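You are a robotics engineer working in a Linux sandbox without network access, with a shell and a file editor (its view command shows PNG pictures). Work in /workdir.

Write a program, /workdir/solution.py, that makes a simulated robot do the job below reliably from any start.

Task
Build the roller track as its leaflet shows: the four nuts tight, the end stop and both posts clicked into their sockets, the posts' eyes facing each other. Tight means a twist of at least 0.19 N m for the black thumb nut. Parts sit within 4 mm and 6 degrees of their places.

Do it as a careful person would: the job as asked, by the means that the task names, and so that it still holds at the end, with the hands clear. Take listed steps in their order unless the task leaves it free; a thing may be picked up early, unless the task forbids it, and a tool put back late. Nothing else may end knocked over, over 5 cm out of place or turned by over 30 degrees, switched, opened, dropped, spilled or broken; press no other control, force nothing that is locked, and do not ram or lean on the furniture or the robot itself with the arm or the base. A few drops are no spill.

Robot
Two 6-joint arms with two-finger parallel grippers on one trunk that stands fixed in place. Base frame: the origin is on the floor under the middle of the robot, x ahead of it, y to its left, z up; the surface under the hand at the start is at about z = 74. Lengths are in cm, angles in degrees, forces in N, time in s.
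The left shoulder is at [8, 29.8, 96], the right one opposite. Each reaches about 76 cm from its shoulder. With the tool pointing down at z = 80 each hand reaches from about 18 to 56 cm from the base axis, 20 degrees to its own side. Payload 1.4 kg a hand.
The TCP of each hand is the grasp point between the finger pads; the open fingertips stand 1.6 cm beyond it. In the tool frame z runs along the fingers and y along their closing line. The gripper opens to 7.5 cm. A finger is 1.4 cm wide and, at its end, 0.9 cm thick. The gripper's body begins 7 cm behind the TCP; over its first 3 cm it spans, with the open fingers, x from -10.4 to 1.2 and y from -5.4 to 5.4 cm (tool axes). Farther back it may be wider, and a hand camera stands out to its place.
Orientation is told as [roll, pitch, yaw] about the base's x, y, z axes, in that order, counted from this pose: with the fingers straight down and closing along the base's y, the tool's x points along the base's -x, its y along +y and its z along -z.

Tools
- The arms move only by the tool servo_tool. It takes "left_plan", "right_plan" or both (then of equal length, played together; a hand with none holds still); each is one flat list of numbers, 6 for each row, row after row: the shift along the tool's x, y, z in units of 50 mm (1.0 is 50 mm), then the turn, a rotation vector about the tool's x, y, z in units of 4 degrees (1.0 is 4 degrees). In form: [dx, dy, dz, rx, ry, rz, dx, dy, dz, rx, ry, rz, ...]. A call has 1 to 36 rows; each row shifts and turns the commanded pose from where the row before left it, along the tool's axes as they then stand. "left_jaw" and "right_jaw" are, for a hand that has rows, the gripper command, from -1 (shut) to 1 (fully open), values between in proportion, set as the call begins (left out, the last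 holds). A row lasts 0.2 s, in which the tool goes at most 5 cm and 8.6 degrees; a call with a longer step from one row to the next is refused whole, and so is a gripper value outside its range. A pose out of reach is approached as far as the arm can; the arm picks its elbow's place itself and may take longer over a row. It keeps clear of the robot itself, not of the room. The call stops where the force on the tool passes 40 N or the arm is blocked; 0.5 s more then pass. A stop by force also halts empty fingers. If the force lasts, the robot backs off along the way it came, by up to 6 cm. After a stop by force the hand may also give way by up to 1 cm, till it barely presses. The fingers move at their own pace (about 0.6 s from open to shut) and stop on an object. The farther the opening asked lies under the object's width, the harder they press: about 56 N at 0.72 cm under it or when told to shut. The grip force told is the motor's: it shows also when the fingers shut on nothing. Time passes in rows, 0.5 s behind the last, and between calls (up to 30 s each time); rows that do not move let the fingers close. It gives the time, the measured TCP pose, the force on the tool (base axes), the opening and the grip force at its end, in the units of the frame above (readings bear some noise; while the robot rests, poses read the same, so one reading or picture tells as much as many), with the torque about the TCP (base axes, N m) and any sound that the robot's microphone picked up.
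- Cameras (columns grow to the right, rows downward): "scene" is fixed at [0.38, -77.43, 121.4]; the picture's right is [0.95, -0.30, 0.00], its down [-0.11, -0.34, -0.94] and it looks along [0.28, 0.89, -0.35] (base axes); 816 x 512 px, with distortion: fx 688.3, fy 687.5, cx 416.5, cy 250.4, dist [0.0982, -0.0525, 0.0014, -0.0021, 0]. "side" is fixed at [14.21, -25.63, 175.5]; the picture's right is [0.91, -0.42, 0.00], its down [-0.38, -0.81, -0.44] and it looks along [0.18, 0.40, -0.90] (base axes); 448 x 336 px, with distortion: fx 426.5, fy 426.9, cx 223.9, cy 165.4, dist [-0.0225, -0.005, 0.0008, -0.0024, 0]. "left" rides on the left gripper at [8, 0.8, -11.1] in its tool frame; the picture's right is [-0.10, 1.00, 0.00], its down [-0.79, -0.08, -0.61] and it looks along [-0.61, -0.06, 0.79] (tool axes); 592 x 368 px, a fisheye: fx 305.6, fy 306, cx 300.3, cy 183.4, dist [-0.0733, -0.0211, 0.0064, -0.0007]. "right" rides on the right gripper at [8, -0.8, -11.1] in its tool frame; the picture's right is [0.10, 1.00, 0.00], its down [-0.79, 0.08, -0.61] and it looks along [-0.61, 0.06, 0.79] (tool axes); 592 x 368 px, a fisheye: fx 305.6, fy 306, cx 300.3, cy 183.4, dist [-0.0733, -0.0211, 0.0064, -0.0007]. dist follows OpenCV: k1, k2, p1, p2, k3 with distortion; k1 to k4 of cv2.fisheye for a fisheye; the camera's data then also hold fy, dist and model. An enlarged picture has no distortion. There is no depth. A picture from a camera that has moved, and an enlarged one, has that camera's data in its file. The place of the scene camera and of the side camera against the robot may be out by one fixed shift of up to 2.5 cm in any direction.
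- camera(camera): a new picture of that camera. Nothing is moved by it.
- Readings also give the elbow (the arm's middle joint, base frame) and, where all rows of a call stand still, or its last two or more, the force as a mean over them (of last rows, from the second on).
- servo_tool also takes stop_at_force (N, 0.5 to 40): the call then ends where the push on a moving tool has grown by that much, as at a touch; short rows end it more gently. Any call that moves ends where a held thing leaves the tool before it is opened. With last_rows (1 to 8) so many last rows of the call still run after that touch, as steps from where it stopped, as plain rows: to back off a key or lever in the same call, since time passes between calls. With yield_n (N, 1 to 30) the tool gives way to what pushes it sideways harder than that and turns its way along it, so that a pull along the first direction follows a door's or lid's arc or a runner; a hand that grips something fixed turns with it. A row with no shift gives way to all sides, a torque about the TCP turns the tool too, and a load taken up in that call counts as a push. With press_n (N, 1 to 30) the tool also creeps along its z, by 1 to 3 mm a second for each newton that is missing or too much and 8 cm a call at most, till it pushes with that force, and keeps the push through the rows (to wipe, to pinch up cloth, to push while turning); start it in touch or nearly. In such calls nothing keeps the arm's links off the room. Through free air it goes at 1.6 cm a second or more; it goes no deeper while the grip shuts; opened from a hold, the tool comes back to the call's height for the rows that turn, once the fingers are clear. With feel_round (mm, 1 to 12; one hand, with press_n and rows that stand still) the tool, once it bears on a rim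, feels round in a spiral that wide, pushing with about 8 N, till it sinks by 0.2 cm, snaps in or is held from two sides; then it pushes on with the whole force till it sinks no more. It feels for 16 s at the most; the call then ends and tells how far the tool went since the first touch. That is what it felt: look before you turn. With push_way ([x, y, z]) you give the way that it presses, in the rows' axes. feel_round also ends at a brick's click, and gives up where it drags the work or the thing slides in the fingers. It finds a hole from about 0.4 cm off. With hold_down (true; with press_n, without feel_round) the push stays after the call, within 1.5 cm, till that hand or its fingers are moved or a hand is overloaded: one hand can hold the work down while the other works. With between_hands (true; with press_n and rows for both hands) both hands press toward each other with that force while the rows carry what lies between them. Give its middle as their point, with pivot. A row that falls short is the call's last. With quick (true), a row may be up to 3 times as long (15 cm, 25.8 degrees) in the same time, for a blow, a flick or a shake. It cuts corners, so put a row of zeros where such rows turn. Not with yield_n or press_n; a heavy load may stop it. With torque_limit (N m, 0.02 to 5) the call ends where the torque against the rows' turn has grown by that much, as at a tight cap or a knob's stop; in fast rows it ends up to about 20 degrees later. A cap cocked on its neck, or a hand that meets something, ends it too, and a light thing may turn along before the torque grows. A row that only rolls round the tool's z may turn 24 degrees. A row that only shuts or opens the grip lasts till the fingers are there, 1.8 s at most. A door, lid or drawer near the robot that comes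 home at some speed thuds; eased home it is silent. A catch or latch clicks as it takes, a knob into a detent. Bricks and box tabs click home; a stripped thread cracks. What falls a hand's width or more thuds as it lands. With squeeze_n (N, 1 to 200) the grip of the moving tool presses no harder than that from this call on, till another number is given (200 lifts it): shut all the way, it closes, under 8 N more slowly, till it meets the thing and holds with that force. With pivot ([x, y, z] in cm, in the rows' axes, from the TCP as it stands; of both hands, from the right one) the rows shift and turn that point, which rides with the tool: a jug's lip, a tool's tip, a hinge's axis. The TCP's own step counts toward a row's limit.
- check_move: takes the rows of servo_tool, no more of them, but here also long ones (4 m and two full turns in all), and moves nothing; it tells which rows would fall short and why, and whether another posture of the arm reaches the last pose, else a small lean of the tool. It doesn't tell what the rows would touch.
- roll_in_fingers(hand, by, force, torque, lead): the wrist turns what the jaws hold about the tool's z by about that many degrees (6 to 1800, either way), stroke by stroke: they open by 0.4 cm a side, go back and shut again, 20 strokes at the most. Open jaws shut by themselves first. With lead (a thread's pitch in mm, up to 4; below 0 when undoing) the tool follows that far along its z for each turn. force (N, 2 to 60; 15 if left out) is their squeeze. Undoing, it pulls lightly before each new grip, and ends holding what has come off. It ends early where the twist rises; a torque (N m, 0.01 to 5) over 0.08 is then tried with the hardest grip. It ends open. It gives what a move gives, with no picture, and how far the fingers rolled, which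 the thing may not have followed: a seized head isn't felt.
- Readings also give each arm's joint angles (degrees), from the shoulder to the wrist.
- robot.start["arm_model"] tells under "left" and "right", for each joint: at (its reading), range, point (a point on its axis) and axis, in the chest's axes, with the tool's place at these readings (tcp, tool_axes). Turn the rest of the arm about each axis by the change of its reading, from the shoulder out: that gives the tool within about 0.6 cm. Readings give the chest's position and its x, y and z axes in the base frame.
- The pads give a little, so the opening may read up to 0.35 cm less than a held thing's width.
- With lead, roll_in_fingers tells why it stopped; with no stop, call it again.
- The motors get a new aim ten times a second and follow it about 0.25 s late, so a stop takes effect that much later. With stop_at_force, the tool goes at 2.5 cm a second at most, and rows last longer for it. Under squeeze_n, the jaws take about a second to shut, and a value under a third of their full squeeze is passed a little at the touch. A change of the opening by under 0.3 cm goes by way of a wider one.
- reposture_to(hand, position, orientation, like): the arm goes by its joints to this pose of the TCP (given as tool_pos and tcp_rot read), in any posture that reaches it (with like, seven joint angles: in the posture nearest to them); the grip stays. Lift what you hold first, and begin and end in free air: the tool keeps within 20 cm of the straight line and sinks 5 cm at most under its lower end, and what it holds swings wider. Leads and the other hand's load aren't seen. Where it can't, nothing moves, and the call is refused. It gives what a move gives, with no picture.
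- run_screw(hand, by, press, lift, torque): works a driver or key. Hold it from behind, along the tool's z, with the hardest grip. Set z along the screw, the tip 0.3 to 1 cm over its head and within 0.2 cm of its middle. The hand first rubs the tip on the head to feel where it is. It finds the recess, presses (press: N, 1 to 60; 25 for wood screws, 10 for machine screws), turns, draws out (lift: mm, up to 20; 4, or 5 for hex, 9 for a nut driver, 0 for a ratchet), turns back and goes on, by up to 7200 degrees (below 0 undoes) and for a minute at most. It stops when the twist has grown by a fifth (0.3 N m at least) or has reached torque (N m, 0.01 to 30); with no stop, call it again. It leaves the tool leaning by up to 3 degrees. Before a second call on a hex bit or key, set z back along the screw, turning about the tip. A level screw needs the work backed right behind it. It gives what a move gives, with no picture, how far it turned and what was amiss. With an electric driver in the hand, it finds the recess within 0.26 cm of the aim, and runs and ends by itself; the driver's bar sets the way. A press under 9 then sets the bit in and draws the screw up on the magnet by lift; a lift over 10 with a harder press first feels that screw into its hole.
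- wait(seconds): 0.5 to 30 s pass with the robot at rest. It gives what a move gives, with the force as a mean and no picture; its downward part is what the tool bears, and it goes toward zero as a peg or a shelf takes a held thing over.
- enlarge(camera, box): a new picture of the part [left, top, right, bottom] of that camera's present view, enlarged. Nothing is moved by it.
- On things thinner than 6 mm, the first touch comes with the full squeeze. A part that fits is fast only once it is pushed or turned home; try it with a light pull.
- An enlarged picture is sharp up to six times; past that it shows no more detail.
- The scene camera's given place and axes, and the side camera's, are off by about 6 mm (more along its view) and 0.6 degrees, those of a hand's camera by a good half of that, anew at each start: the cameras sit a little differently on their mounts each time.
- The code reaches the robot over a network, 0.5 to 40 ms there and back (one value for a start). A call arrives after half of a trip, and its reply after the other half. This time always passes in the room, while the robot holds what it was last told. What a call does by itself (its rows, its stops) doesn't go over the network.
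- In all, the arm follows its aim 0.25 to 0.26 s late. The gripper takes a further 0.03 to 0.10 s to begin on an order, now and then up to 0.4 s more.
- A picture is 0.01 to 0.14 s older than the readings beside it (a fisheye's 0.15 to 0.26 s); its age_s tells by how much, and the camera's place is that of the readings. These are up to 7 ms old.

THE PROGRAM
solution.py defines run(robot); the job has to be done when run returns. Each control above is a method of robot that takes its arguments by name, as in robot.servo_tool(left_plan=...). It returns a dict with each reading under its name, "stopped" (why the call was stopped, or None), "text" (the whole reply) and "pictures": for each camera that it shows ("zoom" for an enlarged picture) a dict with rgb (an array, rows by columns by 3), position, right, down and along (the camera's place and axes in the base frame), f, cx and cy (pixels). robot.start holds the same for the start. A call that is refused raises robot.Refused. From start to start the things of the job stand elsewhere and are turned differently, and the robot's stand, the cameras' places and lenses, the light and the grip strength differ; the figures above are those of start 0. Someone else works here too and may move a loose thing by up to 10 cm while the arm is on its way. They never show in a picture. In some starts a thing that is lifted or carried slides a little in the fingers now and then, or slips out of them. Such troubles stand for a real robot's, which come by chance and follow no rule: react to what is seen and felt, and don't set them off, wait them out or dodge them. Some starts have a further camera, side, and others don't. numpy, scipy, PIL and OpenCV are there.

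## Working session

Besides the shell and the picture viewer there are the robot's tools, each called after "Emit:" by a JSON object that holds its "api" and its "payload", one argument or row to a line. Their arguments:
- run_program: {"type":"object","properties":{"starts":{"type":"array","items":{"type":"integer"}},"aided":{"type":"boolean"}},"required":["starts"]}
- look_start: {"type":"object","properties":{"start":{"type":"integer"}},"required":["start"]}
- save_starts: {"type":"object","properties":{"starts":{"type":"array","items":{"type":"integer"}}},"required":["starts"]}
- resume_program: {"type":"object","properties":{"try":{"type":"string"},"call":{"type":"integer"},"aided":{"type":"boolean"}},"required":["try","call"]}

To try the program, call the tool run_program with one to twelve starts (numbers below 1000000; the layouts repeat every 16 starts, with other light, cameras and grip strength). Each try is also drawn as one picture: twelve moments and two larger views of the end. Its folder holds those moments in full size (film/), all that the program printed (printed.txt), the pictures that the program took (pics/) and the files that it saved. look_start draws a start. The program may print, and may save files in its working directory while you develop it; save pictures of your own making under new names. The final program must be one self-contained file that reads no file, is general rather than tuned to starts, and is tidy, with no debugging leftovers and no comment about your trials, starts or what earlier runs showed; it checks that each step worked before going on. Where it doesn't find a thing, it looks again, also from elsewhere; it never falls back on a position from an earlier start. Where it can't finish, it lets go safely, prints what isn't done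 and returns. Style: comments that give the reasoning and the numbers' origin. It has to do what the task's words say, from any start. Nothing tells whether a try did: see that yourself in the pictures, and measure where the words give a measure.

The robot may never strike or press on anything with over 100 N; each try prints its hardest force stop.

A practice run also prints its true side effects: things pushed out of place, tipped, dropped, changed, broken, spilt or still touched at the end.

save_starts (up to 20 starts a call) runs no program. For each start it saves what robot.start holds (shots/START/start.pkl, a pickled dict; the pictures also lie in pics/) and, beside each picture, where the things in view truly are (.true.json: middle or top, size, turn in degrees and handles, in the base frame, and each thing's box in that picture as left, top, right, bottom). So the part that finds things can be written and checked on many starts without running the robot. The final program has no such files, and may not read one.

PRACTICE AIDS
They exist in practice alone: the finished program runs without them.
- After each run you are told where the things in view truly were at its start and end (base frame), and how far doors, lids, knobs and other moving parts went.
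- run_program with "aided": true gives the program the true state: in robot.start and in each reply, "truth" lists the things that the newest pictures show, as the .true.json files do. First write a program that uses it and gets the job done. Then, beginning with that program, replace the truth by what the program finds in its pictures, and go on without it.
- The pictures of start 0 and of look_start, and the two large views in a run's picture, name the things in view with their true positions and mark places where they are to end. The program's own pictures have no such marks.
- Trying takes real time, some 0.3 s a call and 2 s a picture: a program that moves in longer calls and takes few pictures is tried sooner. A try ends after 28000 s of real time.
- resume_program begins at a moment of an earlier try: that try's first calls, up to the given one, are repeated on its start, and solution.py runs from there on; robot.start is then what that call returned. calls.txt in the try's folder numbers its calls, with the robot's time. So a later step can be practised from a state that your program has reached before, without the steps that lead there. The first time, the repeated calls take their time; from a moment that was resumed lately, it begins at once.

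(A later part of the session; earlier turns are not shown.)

```bash
cd /workdir; cp -r src tmp/src_034pre; cat src/10_geometry.py src/20_models.py
```

```text
"""Builds the roller track: side plates, rollers, rails, nuts, end stop and posts, in the leaflet's order.

The arms read some degrees off, and the fits are a millimetre wide. So the hand cameras do the measuring: wire models
of the parts are fitted to the edges in their pictures. That first calibrates each arm, then finds each part just
before it is gripped, and last shows the held part and its seat in one picture, whatever the arm's error is.

Lengths are in cm, angles in degrees, poses are 4 x 4 matrices in the base frame unless they are named otherwise.
"""
import functools
import itertools

import cv2
import numpy as np
from scipy.optimize import least_squares
from scipy.spatial import ConvexHull
from scipy.spatial.transform import Rotation

TABLE = 74.0  # the surface's height, from the task


class Trouble(Exception):
    """A step did not work out; the text says what was seen or felt."""


class Missing(Trouble):
    """A thing does not show from anywhere, so trying again is of no use."""


class Astray(Trouble):
    """A thing is not where it was thought to be."""

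    def __init__(self, thing, what):
        super().__init__("the %s %s" % (thing.kind, what))
        self.thing = thing


# ---------------------------------------------------------------------------------------------------------- geometry

def shift(x=0.0, y=0.0, z=0.0):
    M = np.eye(4)
    M[:3, 3] = x, y, z
    return M


def turn(axis, degrees):
    M = np.eye(4)
    i, j = (axis + 1) % 3, (axis + 2) % 3
    M[i, i] = M[j, j] = np.cos(np.radians(degrees))
    M[j, i] = np.sin(np.radians(degrees))
    M[i, j] = -M[j, i]
    return M


def Rx(degrees):
    return turn(0, degrees)


def Ry(degrees):
    return turn(1, degrees)


def Rz(degrees):
    return turn(2, degrees)


def step(x):
    """The pose that shifts by x[:3] and turns by the rotation vector x[3:]."""
    M = shift(*x[:3])
    M[:3, :3] = cv2.Rodrigues(np.radians(np.asarray(x[3:], float)))[0]
    return M


def twist(M):
    """The inverse of step."""
    return np.r_[M[:3, 3], Rotation.from_matrix(M[:3, :3]).as_rotvec(degrees=True)]


def inv(M):
    N = np.eye(4)
    N[:3, :3], N[:3, 3] = M[:3, :3].T, -M[:3, 3] @ M[:3, :3]
    return N


def apply(M, P):
    return np.asarray(P, float) @ M[:3, :3].T + M[:3, 3]


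def norm(v):
    return np.sqrt(np.square(v).sum(-1))


def unit(v):
    return v / (norm(v)[..., None] + 1e-12)


def cross(a, b):
    return a[..., [1, 2, 0]] * b[..., [2, 0, 1]] - a[..., [2, 0, 1]] * b[..., [1, 2, 0]]


def heading(M):
    return np.degrees(np.arctan2(M[1, 0], M[0, 0]))


def tilt(M):
    return np.degrees(np.arccos(min(abs(M[2, 2]), 1.0)))


def level(M):
    """The upright frame at the place of M."""
    return shift(*M[:3, 3]) @ Rz(heading(M))


def first(items):
    return items[0]


def ramp(x, zero, one):
    return np.clip((x - zero) / (one - zero), 0, 1)


def box(x, y, z):
    return np.array(list(itertools.product(x, y, z)), float)


def drum(levels, sides=24):
    """Corners of a round body about z from (radius, height) pairs; its mean radius is the one given."""
    a = np.arange(sides) * 2 * np.pi / sides
    ring = np.c_[np.cos(a), np.sin(a)] * 2 / (1 + np.cos(np.pi / sides))
    return np.vstack([np.c_[r * ring, np.full(sides, z)] for r, z in levels])


class Solid:
    """A union of convex pieces, with the edges that a picture can show of it.

    Each edge is (start, end, normal of one face, normal of the other). holes are rims in a level face. With
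    grounded, edges on z = 0 are left out, because the contact shadow smears them.
    """

    def __init__(self, pieces, holes=(), grounded=False):
        planes, edges = [], []
        for V in pieces:
            hull = ConvexHull(V)
            faces = hull.equations
            planes.append(faces[np.unique(np.round(faces, 4), axis=0, return_index=True)[1]])
            edges += [[*V[np.delete(corners, k)], faces[i, :3], faces[j, :3]]
                      for i, corners in enumerate(hull.simplices) for k, j in enumerate(hull.neighbors[i])
                      if j > i and faces[i, :3] @ faces[j, :3] < 0.9999]
        self.planes, self.first = np.vstack(planes), np.cumsum([0] + [len(p) for p in planes[:-1]])
        self.corners = np.vstack(pieces)
        self.bounds = box(*zip(self.corners.min(0), self.corners.max(0)))
        self.middle = self.bounds.mean(0)
        self.radius = norm(self.corners - self.middle).max()
        points = np.vstack([np.linspace(a, b, 2 + int(norm(b - a) / 0.5)) for a, b, _, _ in edges])
        self.points = points[np.unique(np.round(points / 0.3), axis=0, return_index=True)[1]]
        kept = []
        for a, b, m, n in edges:
            if grounded and max(a[2], b[2]) < 1e-3:
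                continue
            # Where another piece covers either face, the edge is only a seam.
            P = a + np.linspace(0.0125, 0.9875, 40)[:, None] * (b - a)
            bare = np.minimum(self.gap(P + 0.01 * (m - unit(n - m * (m @ n)))),
                              self.gap(P + 0.01 * (n - unit(m - n * (m @ n))))) >= 0
            kept += [[a + (b - a) * i / 40, a + (b - a) * j / 40, m, n]
                     for i, j in np.flatnonzero(np.diff(np.r_[0, bare, 0])).reshape(-1, 2)]
        sharp = [m @ n < 0.85 for _, _, m, n in kept]  # blunter edges are facets of a round face
        kept += [[a, b] + 2 * [(0, 0, 1 if a[2] else -1)] for rim in holes for a, b in zip(rim, np.roll(rim, 1, 0))]
        self.edges = np.array(kept, float)
        self.sharp = np.array(sharp + [True] * (len(kept) - len(sharp)))

    def gap(self, P):
        """How far the points are outside; a little too small off the corners, negative inside."""
        return np.maximum.reduceat(P @ self.planes[:, :3].T + self.planes[:, 3], self.first, axis=1).min(1)

    def hides(self, P, eye, margin=0.0):
        """Which of the lines from the points to the eye pass through the solid."""
        a = (P @ self.planes[:, :3].T + self.planes[:, 3] - margin).astype(np.float32)
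        b = (self.planes[:, :3] @ eye + self.planes[:, 3] - margin).astype(np.float32)
        t = a / (a - b + 1e-9)
        enter, leave = np.where(a > 0, np.where(b > 0, 2, t), 0), np.where((a <= 0) & (b > 0), t, 1)
        return (np.maximum.reduceat(enter, self.first, axis=1) < np.minimum.reduceat(leave, self.first, axis=1)).any(1)


# ------------------------------------------------------------------------------------------------------------ models
# All sizes were measured by fitting these shapes to close pictures of the kit. The bed's frame has x along the track
# toward the red socket, y toward the white socket and z up from the table.

PITCH, GAUGE, STUD_X, SOCKET_Y = 3.6, 3.6, 10.8, 6.2
BED_TOP, SOCKET_TOP, PILLAR_TOP, RAIL_TOP, STUD_TOP = 1.0, 1.78, 5.6, 6.8, 7.8
NOTCHES = PITCH * np.arange(-2, 3)
SIGNS = (1, -1)


def pair(x):
    return -x, x


def bed_pieces():
    floor = BED_TOP - 0.05  # the board's rounded edge shows this much lower than its top
    pieces = [box(pair(12.5), pair(8), (0, floor))]
    pillar = [np.vstack([box((10.03, 11.6), pair(0.89), (floor, 5.42)), box((10.17, 11.6), pair(0.89), [PILLAR_TOP])]),
              drum([(0.29, PILLAR_TOP), (0.29, STUD_TOP - 0.08), (0.21, STUD_TOP)], 16) + (STUD_X, 0, 0)]
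    pillar += [np.vstack([box((9.2, 10.03), (s * 0.34, s * 0.89), (floor, 5.42)),
                          box((9.2, 10.17), (s * 0.51, s * 0.89), [PILLAR_TOP])]) for s in SIGNS]
    pieces += [P * (sx, 1, 1) + (0, sy * GAUGE, 0) for sx in SIGNS for sy in SIGNS for P in pillar]
    wall = np.vstack([box([r], pair(r), [z]) for r, z in
                      ((1.5, floor), (1.5, SOCKET_TOP), (1.23, SOCKET_TOP), (1.13, 1.63), (1.13, floor))])
    pieces += [apply(shift(*at) @ Rz(a), wall) for at in ((0, SOCKET_Y), (0, -SOCKET_Y), (STUD_X, 0))
               for a in (0, 90, 180, 270)]
    return pieces


def teeth(length, notch):
    """The x ranges between five notches of that half width."""
    cuts = [-length] + [x + s * notch for x in NOTCHES for s in (-1, 1)] + [length]
    return list(zip(cuts[::2], cuts[1::2]))


def plate_pieces():
    return [box(pair(9.9), pair(0.3), (0, 3.14))] + [
        np.vstack([box(a, pair(0.3), (3.14, 4.44)), box(b, pair(0.3), [4.6])])
        for a, b in zip(teeth(9.9, 0.34), teeth(9.9, 0.49))]


def rack_pieces():
    return [box(pair(9.5), pair(4.2), (0, 0.75))] + [
        box((7 * sx, 9 * sx), (2.6 * sy + 0.45 * s, 2.6 * sy + 1.2 * s), (0.75, 2.18))
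        for sx, sy, s in itertools.product(SIGNS, repeat=3)]


def tray_pieces():
    return [box(pair(9.4), pair(4.4), (0, 0.45))] + [
        box(x, (3.3 * s, 3.9 * s), (0.45, 2.5)) for x in teeth(9.0, 0.35) for s in SIGNS]


def roller_pieces():
    return [apply(Rx(90), P) for P in [drum([(0.88, -3.1), (1, -2.98), (1, 2.98), (0.88, 3.1)])] +
            [drum([(0.29, 3.1 * s), (0.29, 4.14 * s), (0.24, 4.19 * s)], 16) for s in SIGNS]]


def post_solid():
    """The eye looks along y."""
    return Solid([box(pair(1.1), pair(1.1), (0, 1.17)), box(pair(0.575), pair(0.575), (1.17, 6.25)),
                  box(pair(0.97), pair(0.76), (6.25, 8.36)),
                  apply(shift(z=7.32) @ Rx(-90), drum([(0.67, 0.76), (0.67, 1.16)]))])


def on_leaflet(up, along, out=(0,)):
    """Points on the leaning leaflet. Its frame lies under the last panel, the one with the track from above."""
    return apply(shift(-2.4, 0, 0.6) @ Ry(-60), box(up, along, out))


def leaflet_solid():
    rims = [on_leaflet(up, along)[[0, 1, 3, 2]] for up, along in
            (((0.8, 27), (-6.4, 33.8)), ((0.8, 27), (7.0, 20.4)), ((9.5, 18.3), (-6.4, 33.8)), ((1.2, 8.1), pair(5.3)))]
    return Solid([on_leaflet((0, 31), (-7.3, 34.7), (-0.3, 0))], rims)


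IN_RACK = [shift(0, 2.6 * s, 0.8) for s in SIGNS]
IN_TRAY = [shift(x, 0, 2.0) for x in NOTCHES]
SOLIDS = {
    "bed": Solid(bed_pieces(), grounded=True), "plate": Solid(plate_pieces()), "roller": Solid(roller_pieces()),
    "rack": Solid(rack_pieces(), grounded=True), "tray": Solid(tray_pieces(), grounded=True),
    "full rack": Solid(rack_pieces() + [apply(M, P) for M in IN_RACK for P in plate_pieces()], grounded=True),
    "full tray": Solid(tray_pieces() + [apply(M, roller_pieces()[0]) for M in IN_TRAY], grounded=True),
    "rail": Solid([box(pair(11.82), pair(0.8), (0, 1.16))],
                  [drum([(0.34, 1.16)], 16) + (s * STUD_X, 0, 0) for s in SIGNS]),
    "nut": Solid([drum([(1.2, 0.4), (1.2, 1.4)]), drum([(0.68, 0), (0.68, 0.4)], 16)],
                 [drum([(0.4, 1.4)], 16), drum([(0.34, 0)], 16)]),
    "stop": Solid([box(pair(1.1), pair(1.1), (0, 1.17)), box(pair(0.48), pair(2.2), (1.35, 6.85))]),
    "reflector": post_solid(), "sender": post_solid(), "leaflet": leaflet_solid(),
    "stand": Solid([box((4, 16.4), pair(42), (78, 87))]),  # the front of the slab that bears the arms, in the base frame
    "panel": Solid([box((-17, 10), (0, 30), (0, 14))]),  # the neighbouring kit's patch panel, level with the leaflet
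}
SOLIDS["lying plate"] = SOLIDS["plate"]
BARE = {"bed": Solid(bed_pieces()[1:]), "rack": Solid(rack_pieces()[1:]), "tray": Solid(tray_pieces()[1:])}  # without floors


def resting(kind, M):
    """The pose in which a part that is turned by M touches the table, its middle over the origin."""
    middle = np.array([0, 0, SOLIDS[kind].middle[2]])
    return shift(*-apply(M, middle)[:2], -apply(M, SOLIDS[kind].corners)[:, 2].min()) @ M


# The ways in which things lie still. A nut may fall on its rim or its top; a toppled part's foot props it up a little.
RESTS = {kind: [resting(kind, M) for M in (np.eye(4), *falls)] for kind, falls in {
    **dict.fromkeys(("bed", "rack", "tray", "plate", "roller", "rail"), ()),
    "nut": (Ry(90), Ry(180)), "stop": (Ry(96), Rx(90)), "reflector": [Ry(91)], "sender": [Ry(91)]}.items()}

# The gripper in the tool frame. A finger is a wedge that flares away from the camera; its inner face is at y = 0.
TIP = 1.6
FINGER_OUTLINE = np.array([  # as the hand camera sees it: outer edge, tip, and the far edge of the inner face
    [0.53, 2.4, -5.18], [0.51, 0.77, -1.26], [0.5, 0.36, 1.08], [0.53, 0.25, 1.47], [0.48, 0.04, 1.43],
    [-0.46, -0.01, 1.47], [-1.77, 0.0, 0.16], [-2.98, 0.08, -1.19], [-4.75, 0.2, -3.17]])


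def finger_solids(levels):
    """Both fingers from cross sections (z, x near the camera, far x, thickness)."""
    cuts = [box((near, far), (0, thick), [z]) for z, near, far, thick in levels]
    return [Solid([np.vstack(two) * (1, s, 1) for two in zip(cuts, cuts[1:])]) for s in SIGNS]


SEEN_FINGERS = finger_solids([(1.47, 0.53, -0.5, 0.28), (-1.26, 0.53, -3.1, 0.78), (-7, 0.6, -8.5, 3.2)])
SOLID_FINGERS = finger_solids([(TIP, 0.7, -0.7, 0.9), (-1.2, 0.7, -4.1, 1), (-4, 0.8, -7.3, 2), (-7, 1.2, -10.4, 2.6)])
PALM = Solid([box((-10.4, 1.6), pair(6), (-10, -7)), box((-10, 0), pair(4), (-20, -10))])
CAMERA = Solid([apply(shift(8, 0, -11.1) @ Ry(-37.6), box(pair(1.4), pair(2.2), (-3.2, 0.1)))])
GUARD = Solid([box((-10.6, 1.4), pair(5), (-10, -2.4))])  # what the robot keeps clear of its stand, as check_move tells


def gripper(tool, width, fingers):
    return [(f, tool @ shift(y=s * width / 2)) for f, s in zip(fingers, SIGNS)] + [(PALM, tool)]


class Thing:
    """A thing on the table, or in a holder (bed, rack, tray or arm) with which it moves; local is its pose in that."""

    def __init__(self, kind, local, holder=None, solid=None):
        self.kind, self.local, self.holder, self.solid = kind, local, holder, solid or SOLIDS[kind]

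    def put(self, pose, holder):
        self.local, self.holder = inv(holder.pose) @ pose if holder else pose, holder

    @property
    def pose(self):
        return self.holder.pose @ self.local if self.holder else self.local

    @property
    def middle(self):
        return apply(self.pose, self.solid.middle)

    @property
    def bounds(self):
        return apply(self.pose, self.solid.bounds)
```

```bash
cd /workdir; cat src/30_vision.py src/35_search.py
```

```text
# ------------------------------------------------------------------------------------------------------------- vision

HUES = {  # middle and half width of the hue, least saturation
    "red": (0, 17, 0.4), "blue": (218, 20, 0.4), "green": (143, 25, 0.35), "yellow": (50, 12, 0.5), "wood": (34, 13, 0.25)}
PAINT = {"roller": "green", "rail": "yellow", "stop": "red", "sender": "blue"}


class View:
    """An enlarged hand-camera picture. Its pose follows the arm's calibration, also a later one."""

    def __init__(self, arm, picture):
        self.arm, self.rgb = arm, picture["rgb"]
        self.width = max(arm.width, arm.span if arm.held else 0)  # the fingers give round a load
        self.read = joints(shift(*-arm.told_base) @ picture_pose(picture) @ inv(arm.told_mount)) + arm.lash
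        self.f, self.centre = picture["f"], np.array([picture["cx"], picture["cy"]]) - 0.5
        self.size = np.array(self.rgb.shape[1::-1])
        lab = cv2.GaussianBlur(cv2.cvtColor(self.rgb.astype(np.float32) / 255, cv2.COLOR_RGB2Lab), (0, 0), 0.6)
        self.lab = (100 * lab).astype(np.int16)  # whole hundredths take half the memory
        self.maps, self.outlines, self.fix = {}, {}, np.eye(4)
        self.beside = []  # the other hand's solids, with their poses

    @property
    def tool(self):
        return self.fix @ self.arm.forward(self.read + self.arm.offsets)

    @property
    def pose(self):
        return self.tool @ self.arm.mount

    def project(self, Q):
        return Q[..., :2] / np.maximum(Q[..., 2:], 1e-3) * self.f + self.centre

    def profiles(self, px, normal, reach):
        """Lab colours across the picture's edges, a pixel apart and averaged a little along them."""
        across = np.arange(-reach, reach + 1)[:, None] * normal[:, None]
        return sum(sample(self.lab, (px + k * normal[:, ::-1] * (1, -1))[:, None] + across) / 300 for k in (-1.7, 0, 1.7))

    def colour(self, name):
        """How well each pixel has the colour, from 0 to 255; "open" marks those that the gripper does not hide."""
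        if "open" not in self.maps:
            self.sort_colours()
        if name == "busy" and name not in self.maps:
            reach = int(self.f / 25) | 1  # the width of a post's stem, seen from afar
            self.maps[name] = cv2.dilate(self.edges()[0], np.ones((reach, reach), np.uint8))
        return 255 - self.maps[name[4:]] if name.startswith("not ") else self.maps[name]

    def sort_colours(self):
        free = np.full(self.rgb.shape[:2], 255, np.uint8)
        for solid, M in gripper(np.eye(4), self.width, SEEN_FINGERS):
            Q = apply(inv(self.arm.mount) @ M, solid.points)
            cv2.fillConvexPoly(free, cv2.convexHull(self.project(Q[Q[:, 2] > 1.5]).astype(np.int32)), 0)
        rgb = cv2.GaussianBlur(self.rgb, (0, 0), 0.8).astype(np.float32) + 4
        self.white = self.arm.white
        if self.white is None:
            # The table is grey, so in a wide view the commonest tint near grey is that of the light and the camera.
            some = rgb[::6, ::6][free[::6, ::6] > 0]
            tints, tint = np.log(some / some.mean(1, keepdims=True)), np.zeros(3)
            for width in (0.3, 0.2, 0.12, 0.08):
                grey = np.exp(-0.5 * (norm(tints - tint) / width) ** 2) * some.mean(1)
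                tint = grey @ tints / (grey.sum() + 1e-6)
            self.white = np.exp(tint) * np.percentile(some.mean(1)[grey >= np.median(grey)], 80)
        hue, saturation, value = cv2.split(cv2.cvtColor((rgb / self.white).astype(np.float32), cv2.COLOR_RGB2HSV))
        maps = {key: ramp(abs((hue - middle + 180) % 360 - 180), half + 4, half - 4) * ramp(saturation, least - 0.1, least + 0.1)
                for key, (middle, half, least) in HUES.items()}
        maps["dark"] = ramp(value, 0.8, 0.55) * ramp(saturation, 0.45, 0.3)
        maps["lighter"] = 1 - 0.6 * maps["dark"]  # asks little, as shadows and the bench's edge are dark too
        maps["black"] = ramp(value, 0.5, 0.3) * ramp(saturation, 0.6, 0.4)
        maps["pale"] = ramp(value, 0.3, 0.5) * ramp(saturation, 0.3, 0.18)
        self.maps.update({key: (255 * m).astype(np.uint8) for key, m in maps.items()}, open=free)

    def edges(self):
        """How clear an edge each pixel has, and across which direction, in steps of 1/256 of a half turn."""
        if "edges" not in self.maps:
            lab = cv2.GaussianBlur(self.lab.astype(np.float32) / 100, (0, 0), 0.7)
            dx, dy = (cv2.Sobel(lab, cv2.CV_32F, i, 1 - i) / 8 for i in (1, 0))
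            xx, yy, xy = (dx * dx).sum(2), (dy * dy).sum(2), (dx * dy).sum(2)
            self.maps["edges"] = ((255 * (xx + yy) / (xx + yy + 1)).astype(np.uint8),
                                  (np.arctan2(2 * xy, xx - yy) * 128 / np.pi % 256).astype(np.uint8))
        return self.maps["edges"]


def sample(image, px):
    return cv2.remap(image, px.astype(np.float32), None, cv2.INTER_LINEAR, borderMode=cv2.BORDER_REPLICATE)


def outline(view, camera, thing, M, blockers, spacing):
    """Points on the edges that the view shows of a thing at M, in its frame: places, directions and ways out of it."""
    N = inv(camera) @ M
    eye, E = inv(N)[:3, 3], thing.solid.edges
    front = np.einsum("ek,efk->fe", eye - E[:, 0], E[:, 2:]) > 0
    rim = front[0] ^ front[1]
    drawn = rim | thing.solid.sharp & front[0]
    E, rim = E[drawn], rim[drawn]
    ends = apply(N, E[:, :2])
    ends[..., 2] = np.maximum(ends[..., 2], 2)
    length = np.minimum(norm(view.project(ends[:, 0]) - view.project(ends[:, 1])), 3000)
    count = np.diff(np.r_[0, np.round(np.cumsum(length) / spacing)]).astype(int)
    e = np.repeat(np.arange(len(E)), count)
    t = (np.arange(len(e)) - np.repeat(np.cumsum(count) - count, count) + 0.5) / count[e]
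    P = E[e, 0] + t[:, None] * (E[e, 1] - E[e, 0])
    Q = apply(N, P)
    px = view.project(Q)
    ok = (Q[:, 2] > 2) & (px > 3).all(1) & (px < view.size - 4).all(1)
    P, e = P[ok], e[ok]
    for other, W, margin in [(thing.solid, M, 0)] + blockers:
        back = inv(W)
        A, source = apply(back @ M, P + 0.02 * (E[e, 2] + E[e, 3])), apply(back, camera[:3, 3])
        way = other.middle - source
        near = np.flatnonzero(way @ way - (unit(A - source) @ way) ** 2 < (other.radius + 0.2) ** 2)
        if len(near):
            gone = near[other.hides(A[near], source, margin)]
            P, e = np.delete(P, gone, 0), np.delete(e, gone)
    return P, unit(E[e, 1] - E[e, 0]), (E[e, 2] + E[e, 3]) * rim[e, None]


class Match:
    """The four strongest picture edges beside each point of some moved things' outlines, up to reach cm away."""

    def __init__(self, view, things, move, reach, others):
        camera, poses, spacing = view.pose, [move @ thing.pose for thing in things], 5 if reach < 0.3 else 9
        self.view, self.from_base, outlines, blockers = view, inv(camera), [], None
        for thing, M in zip(things, poses):
            # Working out what is hidden takes most of the time, and it changes little while the thing stays near.
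            corners, known = apply(self.from_base @ M, thing.solid.bounds), view.outlines.get((thing, spacing))
            if not known or norm(corners - known[0]).max() > 0.05 + 2 * reach:
                blockers = blockers or ([(t.solid, W, 0.04) for t, W in zip(things, poses)] + [(t.solid, t.pose, 0.04) for t in others]
                                        + [(s, W, 0.03) for s, W in gripper(view.tool, view.width, SEEN_FINGERS) + view.beside])
                known = view.outlines[thing, spacing] = corners, *outline(
                    view, camera, thing, M, [b for b in blockers if b[1] is not M], spacing)
            outlines.append((apply(M, known[1]), known[2] @ M[:3, :3].T, known[3] @ M[:3, :3].T))
        self.P, along, out = map(np.vstack, zip(*outlines))
        if not len(self.P):
            return
        Q = apply(self.from_base, self.P)
        self.px = view.project(Q)
        self.normal = unit(view.project(apply(self.from_base, self.P + 0.01 * along)) - self.px)[:, ::-1] * (1, -1)
        self.scale = view.f / np.median(Q[:, 2])
        self.reach = np.clip(reach * self.scale, 2.5, 40)
        r = int(np.ceil(self.reach))
        colours = view.profiles(self.px, self.normal, r + 2)
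        slope = norm(colours[:, 2:] - colours[:, :-2]) / 2
        a, b, c = slope[:, :-2], slope[:, 1:-1], slope[:, 2:]
        peaks = np.where((b > a) & (b >= c), b, 0)
        best = np.argsort(-peaks, axis=1)[:, :4]
        fraction = np.clip((a - c) / np.minimum(2 * (a - 2 * b + c), -1e-6), -0.5, 0.5)
        self.offset = best - r + np.take_along_axis(fraction, best, 1)
        peaks = np.take_along_axis(peaks, best, 1)
        # One Lab unit a pixel is about what stands out from the grain.
        self.strength = peaks ** 2 / (peaks ** 2 + 1) * np.sqrt(peaks / (peaks[:, :1] + 1e-6))
        # An edge of a painted part counts little unless it has that colour on its inner side, or on both sides.
        side = np.sum((view.project(apply(self.from_base, self.P + 0.01 * out)) - self.px) * self.normal, 1)
        inner = (0.5 + np.sign(side.round(6)) / 2)[:, None]
        kinds = np.repeat([thing.kind for thing in things], [len(P) for P, _, _ in outlines])
        for kind in set(kinds) & set(PAINT):
            before, after = (sample(view.colour(PAINT[kind]), self.px[:, None] + (self.offset + k)[..., None] *
                                    self.normal[:, None]) / 255 for k in (-3, 3))
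            self.strength[kinds == kind] *= (0.3 + 0.7 * (inner * before + (1 - inner) * after))[kinds == kind]

    def weigh(self, move, sigma):
        Q = apply(self.from_base @ move, self.P)
        miss = self.offset - np.sum((self.view.project(Q) - self.px) * self.normal, 1)[:, None]
        return Q, miss, self.strength * np.exp(-0.5 * (miss / sigma) ** 2)

    def hits(self, move):
        """How well each point lies on an edge. Edges are rounded by some 0.03 cm, which close up is over a pixel."""
        return self.weigh(move, max(1, 0.035 * self.scale))[2].max(1)

    def equations(self, move, frame, sigma):
        """Normal equations for a further step in the given frame."""
        Q, miss, w = self.weigh(move, sigma)
        total = w.sum(1)
        miss = (w * miss).sum(1) / (total + 1e-9)
        w = total / (total + 0.15) / (2 * max(sigma, 1)) ** 2  # halved, as neighbouring points err together
        N = self.from_base @ frame
        g = np.c_[self.normal, -np.sum(self.normal * Q[:, :2], 1) / Q[:, 2]] * self.view.f / Q[:, 2:] @ N[:3, :3]
        J = np.hstack([g, np.radians(cross(apply(inv(N), Q), g))])
        return J.T @ (J * w[:, None]), J.T @ (w * miss)


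class Fit:
    """Moves some things, as one, onto the edges in the views; pose is where the first of them comes to lie.

    doubt holds the standard errors of their places in cm and degrees, along and about the axes of frame (the first
    thing's upright frame if none is given), and x a first step. score is the share of the outline that ends on edges.
    """

    def __init__(self, things, views, doubt, reaches=(0.5, 0.2, 0.08), others=(), frame=None, x=np.zeros(6)):
        frame = level(things[0].pose) if frame is None else frame
        prior, others = np.diag(1 / np.square(doubt)), [thing for thing in others if thing not in things]
        for reach in reaches:
            begun = frame @ step(x)
            matches = [m for m in (Match(view, things, begun @ inv(frame), reach, others) for view in views) if len(m.P)]
            for share in np.geomspace(0.5, 0.2, 6):
                F, H, g = frame @ step(x), prior.copy(), -prior @ x
                for m in matches:
                    h, b = m.equations(F @ inv(begun), F, max(share * m.reach, 0.8))
                    H, g = H + h, g + b
                x = twist(step(x) @ step(1.3 * np.linalg.solve(H, g)))  # reweighting converges slowly, so overshoot
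        self.move, self.x, self.information = frame @ step(x) @ inv(frame), x, H - prior
        self.pose = self.move @ things[0].pose
        hits = [m.hits(frame @ step(x) @ inv(begun)) for m in matches]
        self.each = np.array([(h.mean(), len(h)) for h in hits]).ravel()
        self.count = sum(map(len, hits))
        self.score = sum(h.sum() for h in hits) / (self.count + 5)


def spread(a, b, reach):
    """First steps for a fit: a grid of three by three along two axes."""
    return [reach * (i * np.eye(6)[a] + j * np.eye(6)[b]) for i in (0, -1, 1) for j in (0, -1, 1)]


def best_fit(things, views, doubt, starts, others, frame=None, reach=0.5):
    """Tries a fit from several first steps, since parallel edges and shadows offer false ones."""
    rough = [Fit(things, views, doubt, (reach, 0.6 * reach), others, frame, np.asarray(x, float)) for x in starts]
    rough.sort(key=lambda fit: -fit.score)
    fits = [Fit(things, views, doubt, (0.2, 0.08), others, frame, fit.x) for fit in rough[:2]]
    return max(fits, key=lambda fit: fit.score)


def finger_outline(view, mount):
    """Pixels on both fingers' silhouettes, with their outward normals."""
    counts = (16, 12, 6, 3, 0, 6, 10, 10)
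    P, D = np.array([(a + (i + 0.5) / n * (b - a), unit(b - a))
                     for a, b, n in zip(FINGER_OUTLINE, FINGER_OUTLINE[1:], counts) for i in range(n)]).swapaxes(0, 1)
    P = np.vstack([(P + (0, view.width / 2, 0)) * (1, s, 1) for s in SIGNS])
    D = np.vstack([D * (s, 1, s) for s in SIGNS])
    px = view.project(apply(inv(mount), P))
    return px, unit(view.project(apply(inv(mount), P + 0.01 * D)) - px)[:, ::-1] * (-1, 1)


def find_mount(arm, views):
    """The camera's pose in the tool frame, from pictures of the dark fingers at two openings."""
    shifts = box(range(-90, 91, 3), range(-90, 91, 3), [0])[:, :2]
    score = 0
    for view in views:
        slope = np.stack(np.gradient(cv2.GaussianBlur(view.lab[..., 0] / 100, (0, 0), 3))[::-1], -1)
        px, normal = finger_outline(view, arm.told_mount)
        at = np.clip(np.round(px + shifts[:, None]), 0, view.size - 1).astype(int)
        score += np.clip(np.sum(slope[at[..., 1], at[..., 0]] * normal, -1), 0, 3).mean(1)
    x = np.r_[-shifts[score.argmax()] / views[0].f * 13, 0, 0, 0, 0]  # the fingers are some 13 cm from the camera
    doubt = np.repeat([0.4, 0.25], 3)  # how differently the cameras sit on their mounts
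    for reach in (20, 10, 5, 3):
        seen = []
        for view in views:
            px, normal = finger_outline(view, arm.told_mount @ step(x))
            light = view.profiles(px, normal, reach + 2)[..., 0]
            slope = (light[:, 2:] - light[:, :-2]) / 2
            k = slope[:, 1:-1].argmax(1)
            a, b, c = (slope[np.arange(len(k)), k + i] for i in range(3))
            offset = k - reach + np.clip((a - c) / np.minimum(2 * (a - 2 * b + c), -1e-6), -0.5, 0.5)
            ok = (b > 2) & (px > 5).all(1) & (px < view.size - 6).all(1)
            seen.append((view, ok, normal, px + offset[:, None] * normal))
        result = least_squares(lambda x: np.concatenate(
            [np.sum((finger_outline(view, arm.told_mount @ step(x))[0] - px) * normal, 1)[ok]
             for view, ok, normal, px in seen] + [x / doubt]), x, loss="soft_l1", max_nfev=12)
        x = result.x
    # The outline has 252 points in the two pictures; a true fit has most of them within a pixel.
    return arm.told_mount @ step(x) if np.sum(abs(result.fun) < 1) > 130 else None


# ------------------------------------------------------------------------------------------------------------- search

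def column(*heights):
    return box([0], [0], heights)


# For each kind: the turn after which it looks the same, the grid step of a search, and points that have a colour seen
# from any side ("not" for those beside it that must not have it). The first group lies about the upright axis.
LOOKS = {
    "bed": (360, 1.0, [("dark", box((-2, 2), (-2, 2), [1])), ("dark", box((-7, -3.5, 3.5, 7), (-6, 0, 6), [1])),
                       ("red", box((9.5, 12.1), pair(1.3), [1.7])), ("blue", box(pair(1.3), (-7.5, -4.9), [1.7]))]),
    "full tray": (180, 0.7, [("green", column(2)), ("green", box(NOTCHES, (-2.3, 0, 2.3), [2])),
                             ("wood", box((-8.5, -5.4, -1.8, 1.8, 5.4, 8.5), pair(3.6), [2.2]))]),
    "full rack": (180, 0.7, [("wood", column(0.75)), ("wood", box((-8.5, -4, 0, 4, 8.5), (-3.5, 0, 3.5), [0.75])),
                             ("not wood", np.vstack([box(pair(12), (-3, 0, 3), [0]), box((-6, 0, 6), pair(7), [0])]))]),
    "tray": (180, 0.7, [("wood", column(0.45)), ("wood", box((-8.5, -5.4, -1.8, 1.8, 5.4, 8.5), pair(3.6), [2.2]))]),
    "leaflet": (80, 0.7, [("green", on_leaflet([4.7], (-0.5, 0, 0.5))), ("yellow", on_leaflet((3.1, 6.3), (-3, 0, 3))),
                          ("not dark", on_leaflet((1.6, 10.5, 20), (8, 19, 22, 33)))]),
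    "plate": (180, 0.5, [("busy", column(4.2)), ("busy", box(NOTCHES, [0], [4.2])),
                         ("pale", box((-9, -5.4, -1.8, 1.8, 5.4, 9), [0], (2, 4.4)))]),
    "lying plate": (360, 0.5, [("busy", column(3.6)), ("busy", box(NOTCHES, [0], [3.6])), ("busy", box(pair(9.9), [0], (1, 3.5))),
                               ("pale", box((-9, -5.4, -1.8, 1.8, 5.4, 9), [0], (1, 3.8))), ("not busy", box(NOTCHES, [0], [1.6]))]),
    "rail": (180, 0.5, [("yellow", column(0.6)), ("yellow", box((-11.4, -8, -4, 4, 8, 11.4), pair(0.4), [0.6])),
                        ("not yellow", box((-14.5, -12.9, 12.9, 14.5), [0], [0.5])),
                        ("not yellow", box((-8, 0, 8), pair(1.9), [0.6]))]),
    "roller": (180, 0.5, [("green", column(0)), ("green", box(pair(0.5), (-2.5, 0, 2.5), [0])),
                          ("not green", box([0], pair(4), [0]))]),
    "nut": (0, 0.4, [("dark", drum([(0.6, 0.9)], 6)), ("lighter", drum([(2.1, 0.8)], 10))]),
    "stop": (180, 0.5, [("red", column(0.6, 2, 4, 6.3)), ("red", box([0], pair(1.7), (2, 4, 6.3)))]),
    "sender": (90, 0.5, [("blue", column(0.6, 2, 3.5, 5, 6.6, 7.8))]),
    "reflector": (90, 0.4, [("busy", column(0.6, 3, 5, 7.5)), ("pale", column(0.6, 2, 3.5, 5, 6.6, 7.8))]),
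}
LOOKS["rack"] = LOOKS["full rack"]


def least_score(kind):
    """Half the score of a true fit. A roller's is low, as its round ends show few edges."""
    return 0.25 if kind == "roller" else 0.38


def lookup(view, Q):
    """Rows and columns of points in the camera's frame, and which of them the picture shows."""
    px = view.project(Q) + 0.5
    x, y = np.moveaxis(np.clip(px, 0, view.size - 1).astype(np.int32), -1, 0)
    return (y, x), (Q[..., 2] > 2) & (px > 0).all(-1) & (px < view.size).all(-1) & (view.colour("open")[y, x] > 0)


def placed(N, P):
    """The points P under each of the poses N."""
    return np.einsum("kij,nj->kni", N[:, :3, :3], P, optimize=True) + N[:, None, :3, 3]


def colour_score(groups, poses, views, spread=0.0, unseen=0.2):
    """For each pose, how well the marks have their colours, forgiving spread cm; a hidden group scores unseen."""
    score = 1.0
    for name, P in groups:
        total, count = 0.0, 0.0
        for view in views:
            Q = placed(inv(view.pose) @ poses, P)
            at, seen = lookup(view, Q)
            if seen.any():
                size = 2 * int(spread * view.f / np.median(Q[seen, 2])) + 1
                image = cv2.dilate(view.colour(name), np.ones((size, size), np.uint8))
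                total, count = total + (image[at] / 255 * seen).mean(1), count + seen.mean(1)
        score = score * (total + 0.1 * unseen) / (count + 0.1)
    return score * np.ones(len(poses))


def edge_score(solid, poses, views, spread):
    """For each pose, how much better the pictures' edges agree with the solid's than with edges across them."""
    lengths = norm(solid.edges[:, 1] - solid.edges[:, 0]) * solid.sharp
    at = np.linspace(0, lengths.sum(), 122)[1:-1]
    e = np.searchsorted(np.cumsum(lengths), at)
    a, b, m, n = solid.edges[e].swapaxes(0, 1)
    P = b + unit(a - b) * (np.cumsum(lengths)[e] - at)[:, None]
    total, count = 0.0, 20.0
    for view in views:
        N = inv(view.pose) @ poses
        Q = placed(N, P)
        (y, x), seen = lookup(view, Q)
        if seen.any():
            rays = -np.einsum("kij,ki->kj", N[:, :3, :3], N[:, :3, 3])[:, None] - P
            seen &= np.maximum(np.sum(rays * m, -1), np.sum(rays * n, -1)) > 0
            along = view.project(placed(N, P + 0.05 * unit(b - a))) - view.project(Q)
            k = np.round(np.arctan2(along[..., 0], -along[..., 1]) * 8 / np.pi).astype(int) % 8
            size = 2 * int(spread * view.f / np.median(Q[..., 2]).clip(8) + 0.5) + 1
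            clear, across = view.edges()
            maps = np.array([cv2.dilate(clear * (across - np.uint8((32 * i - 25) % 256) < 51), np.ones((size, size), np.uint8))
                             for i in range(8)])
            total = total + ((maps[k, y, x] / 255 - maps[(k + 4) % 8, y, x] / 510) * seen).sum(1)
            count = count + seen.sum(1)
    return total / count * np.ones(len(poses))


def candidates(kind, views, allowed, count, rest=np.eye(4), spread=0.0):
    """The likeliest poses of a thing that rests on the table where the function allowed says so, best first."""
    period, grid, groups = LOOKS[kind]
    solid, period = SOLIDS[kind], period if tilt(rest) < 1 else 360
    cells = box(np.arange(18, 85, grid), np.arange(-50, 60, grid), [TABLE])  # what the arms reach, and the leaflet
    cells = cells[allowed(cells)]
    poses = np.tile(rest, (len(cells), 1, 1))
    poses[:, :3, 3] += cells
    name, P = groups[0]
    out = norm(apply(rest, P)[:, :2])
    score = colour_score([(name, P[out < out.min() + 0.6])], poses, views, spread)
    cells = cells[np.argsort(-score)[:min(np.sum(score > 0.3), 6000)]]
    if not len(cells):
        return []
    span = norm(apply(rest, solid.corners)[:, :2]).max()
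    turns = np.linspace(0, period, int(np.radians(period) * span / grid / 1.2) + 1, endpoint=False)
    best, scores = np.zeros((0, 4, 4)), np.zeros(0)
    for angle in turns:
        poses = np.tile(Rz(angle) @ rest, (len(cells), 1, 1))
        poses[:, :3, 3] += cells
        best, scores = np.r_[best, poses], np.r_[scores, colour_score(groups, poses, views, spread)]
        keep = np.argsort(-scores)[:400 if kind in PAINT or span > 5 else 6000]  # small grey things are told by edges
        best, scores = best[keep], scores[keep]
    scores *= np.concatenate([edge_score(solid, best[i:i + 1000], views, 0.55 * grid + spread)
                              for i in range(0, len(best), 1000)]).clip(0.01)
    found = []
    while len(found) < count and scores.max() > 0:
        found.append(best[scores.argmax()])
        scores[norm(best[:, :3, 3] - found[-1][:3, 3]) < min(span, 2.0) + 0.2] = 0
    return found


def lengthwise(rail, view, others):
    """How far a rail's colour lies along its length from where it is thought to be, which its long edges cannot tell."""
    marks, steps = box(np.arange(-24, 24, 0.25), [0], [0.55]), np.arange(-12, 12.1, 0.25)
    P, eye = apply(rail.pose, marks), view.pose[:3, 3]
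    at, seen = lookup(view, apply(inv(view.pose), P))
    for other in others:
        seen &= ~other.solid.hides(apply(inv(other.pose), P), apply(inv(other.pose), eye), 0.3)
    yellow, eye = (view.colour("yellow")[at] / 255 - 0.5) / 2 * seen, apply(inv(rail.pose), eye)
    gains = np.array([yellow @ rail.solid.hides(marks - (x, 0, 0), eye - (x, 0, 0)) for x in steps])
    gains -= gains[steps == 0]  # in cm of the line that come to have the right colour
    best = np.argmax(gains - abs(steps) / 5)
    LOG("lengthwise", steps[best], gains[best]) if steps[best] else 0
    return steps[best] if gains[best] > 0.8 else 0


def shown(view, solid, M):
    """The share of a solid that lies in the picture and clear of the gripper."""
    return lookup(view, apply(inv(view.pose) @ M, solid.points))[1].mean()


def vouch(kind, views, guess, others):
    """Fits a candidate in each view that shows it, as the views disagree by millimetres. Gives a score and a pose."""
    solid, fits, hits = SOLIDS[kind], [], []
    for view in views:
        if shown(view, solid, guess) > 0.4:
            fits.append(Fit([Thing(kind, guess)], [view], (0.4, 0.4, 0.05, 0.2, 0.2, 15), (0.6, 0.3, 0.12), others))
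            colour = colour_score(LOOKS[kind][2], fits[-1].pose[None], [view], unseen=1)[0]
            hits.append(fits[-1].score * fits[-1].count * min((2 if kind in PAINT else 1.25) * colour, 1))
    return (sum(hits) / (sum(f.count for f in fits) + 10), fits[np.argmax(hits)].pose) if fits else (0.0, guess)


def eye_forward(post, views, others):
    """The post's pose with its eye along y: of its four quarter turns, that with most of the eye's colour in place."""
    marks = apply(shift(0, 1.18, 7.32) @ Rx(90), drum([(0.2, 0), (0.45, 0)], 8))
    marks = np.vstack([marks, apply(shift(0, 0.98, 7.32) @ Rx(90), drum([(0.7, 0)], 16))])
    colour, poses, votes = "red" if post.kind == "reflector" else "black", [post.pose @ Rz(90 * k) for k in range(4)], []
    for M in poses:
        votes.append(0.0)
        for view in views:
            if shown(view, post.solid, M) > 0.4:
                W = Fit([Thing(post.kind, M)], [view], (0.3, 0.3, 0.05, 0.2, 0.2, 4), (0.4, 0.15), others).pose
                Q = apply(inv(view.pose) @ W, marks)
                at, seen = lookup(view, Q)
                seen &= ~post.solid.hides(marks, apply(inv(W), view.pose[:3, 3]))
                votes[-1] += np.sum((view.colour(colour)[at] / 255 - 0.3) * seen * view.f / Q[:, 2])
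    LOG("eye", post.kind, np.array(votes).round())
    return poses[np.argmax(votes)]
```

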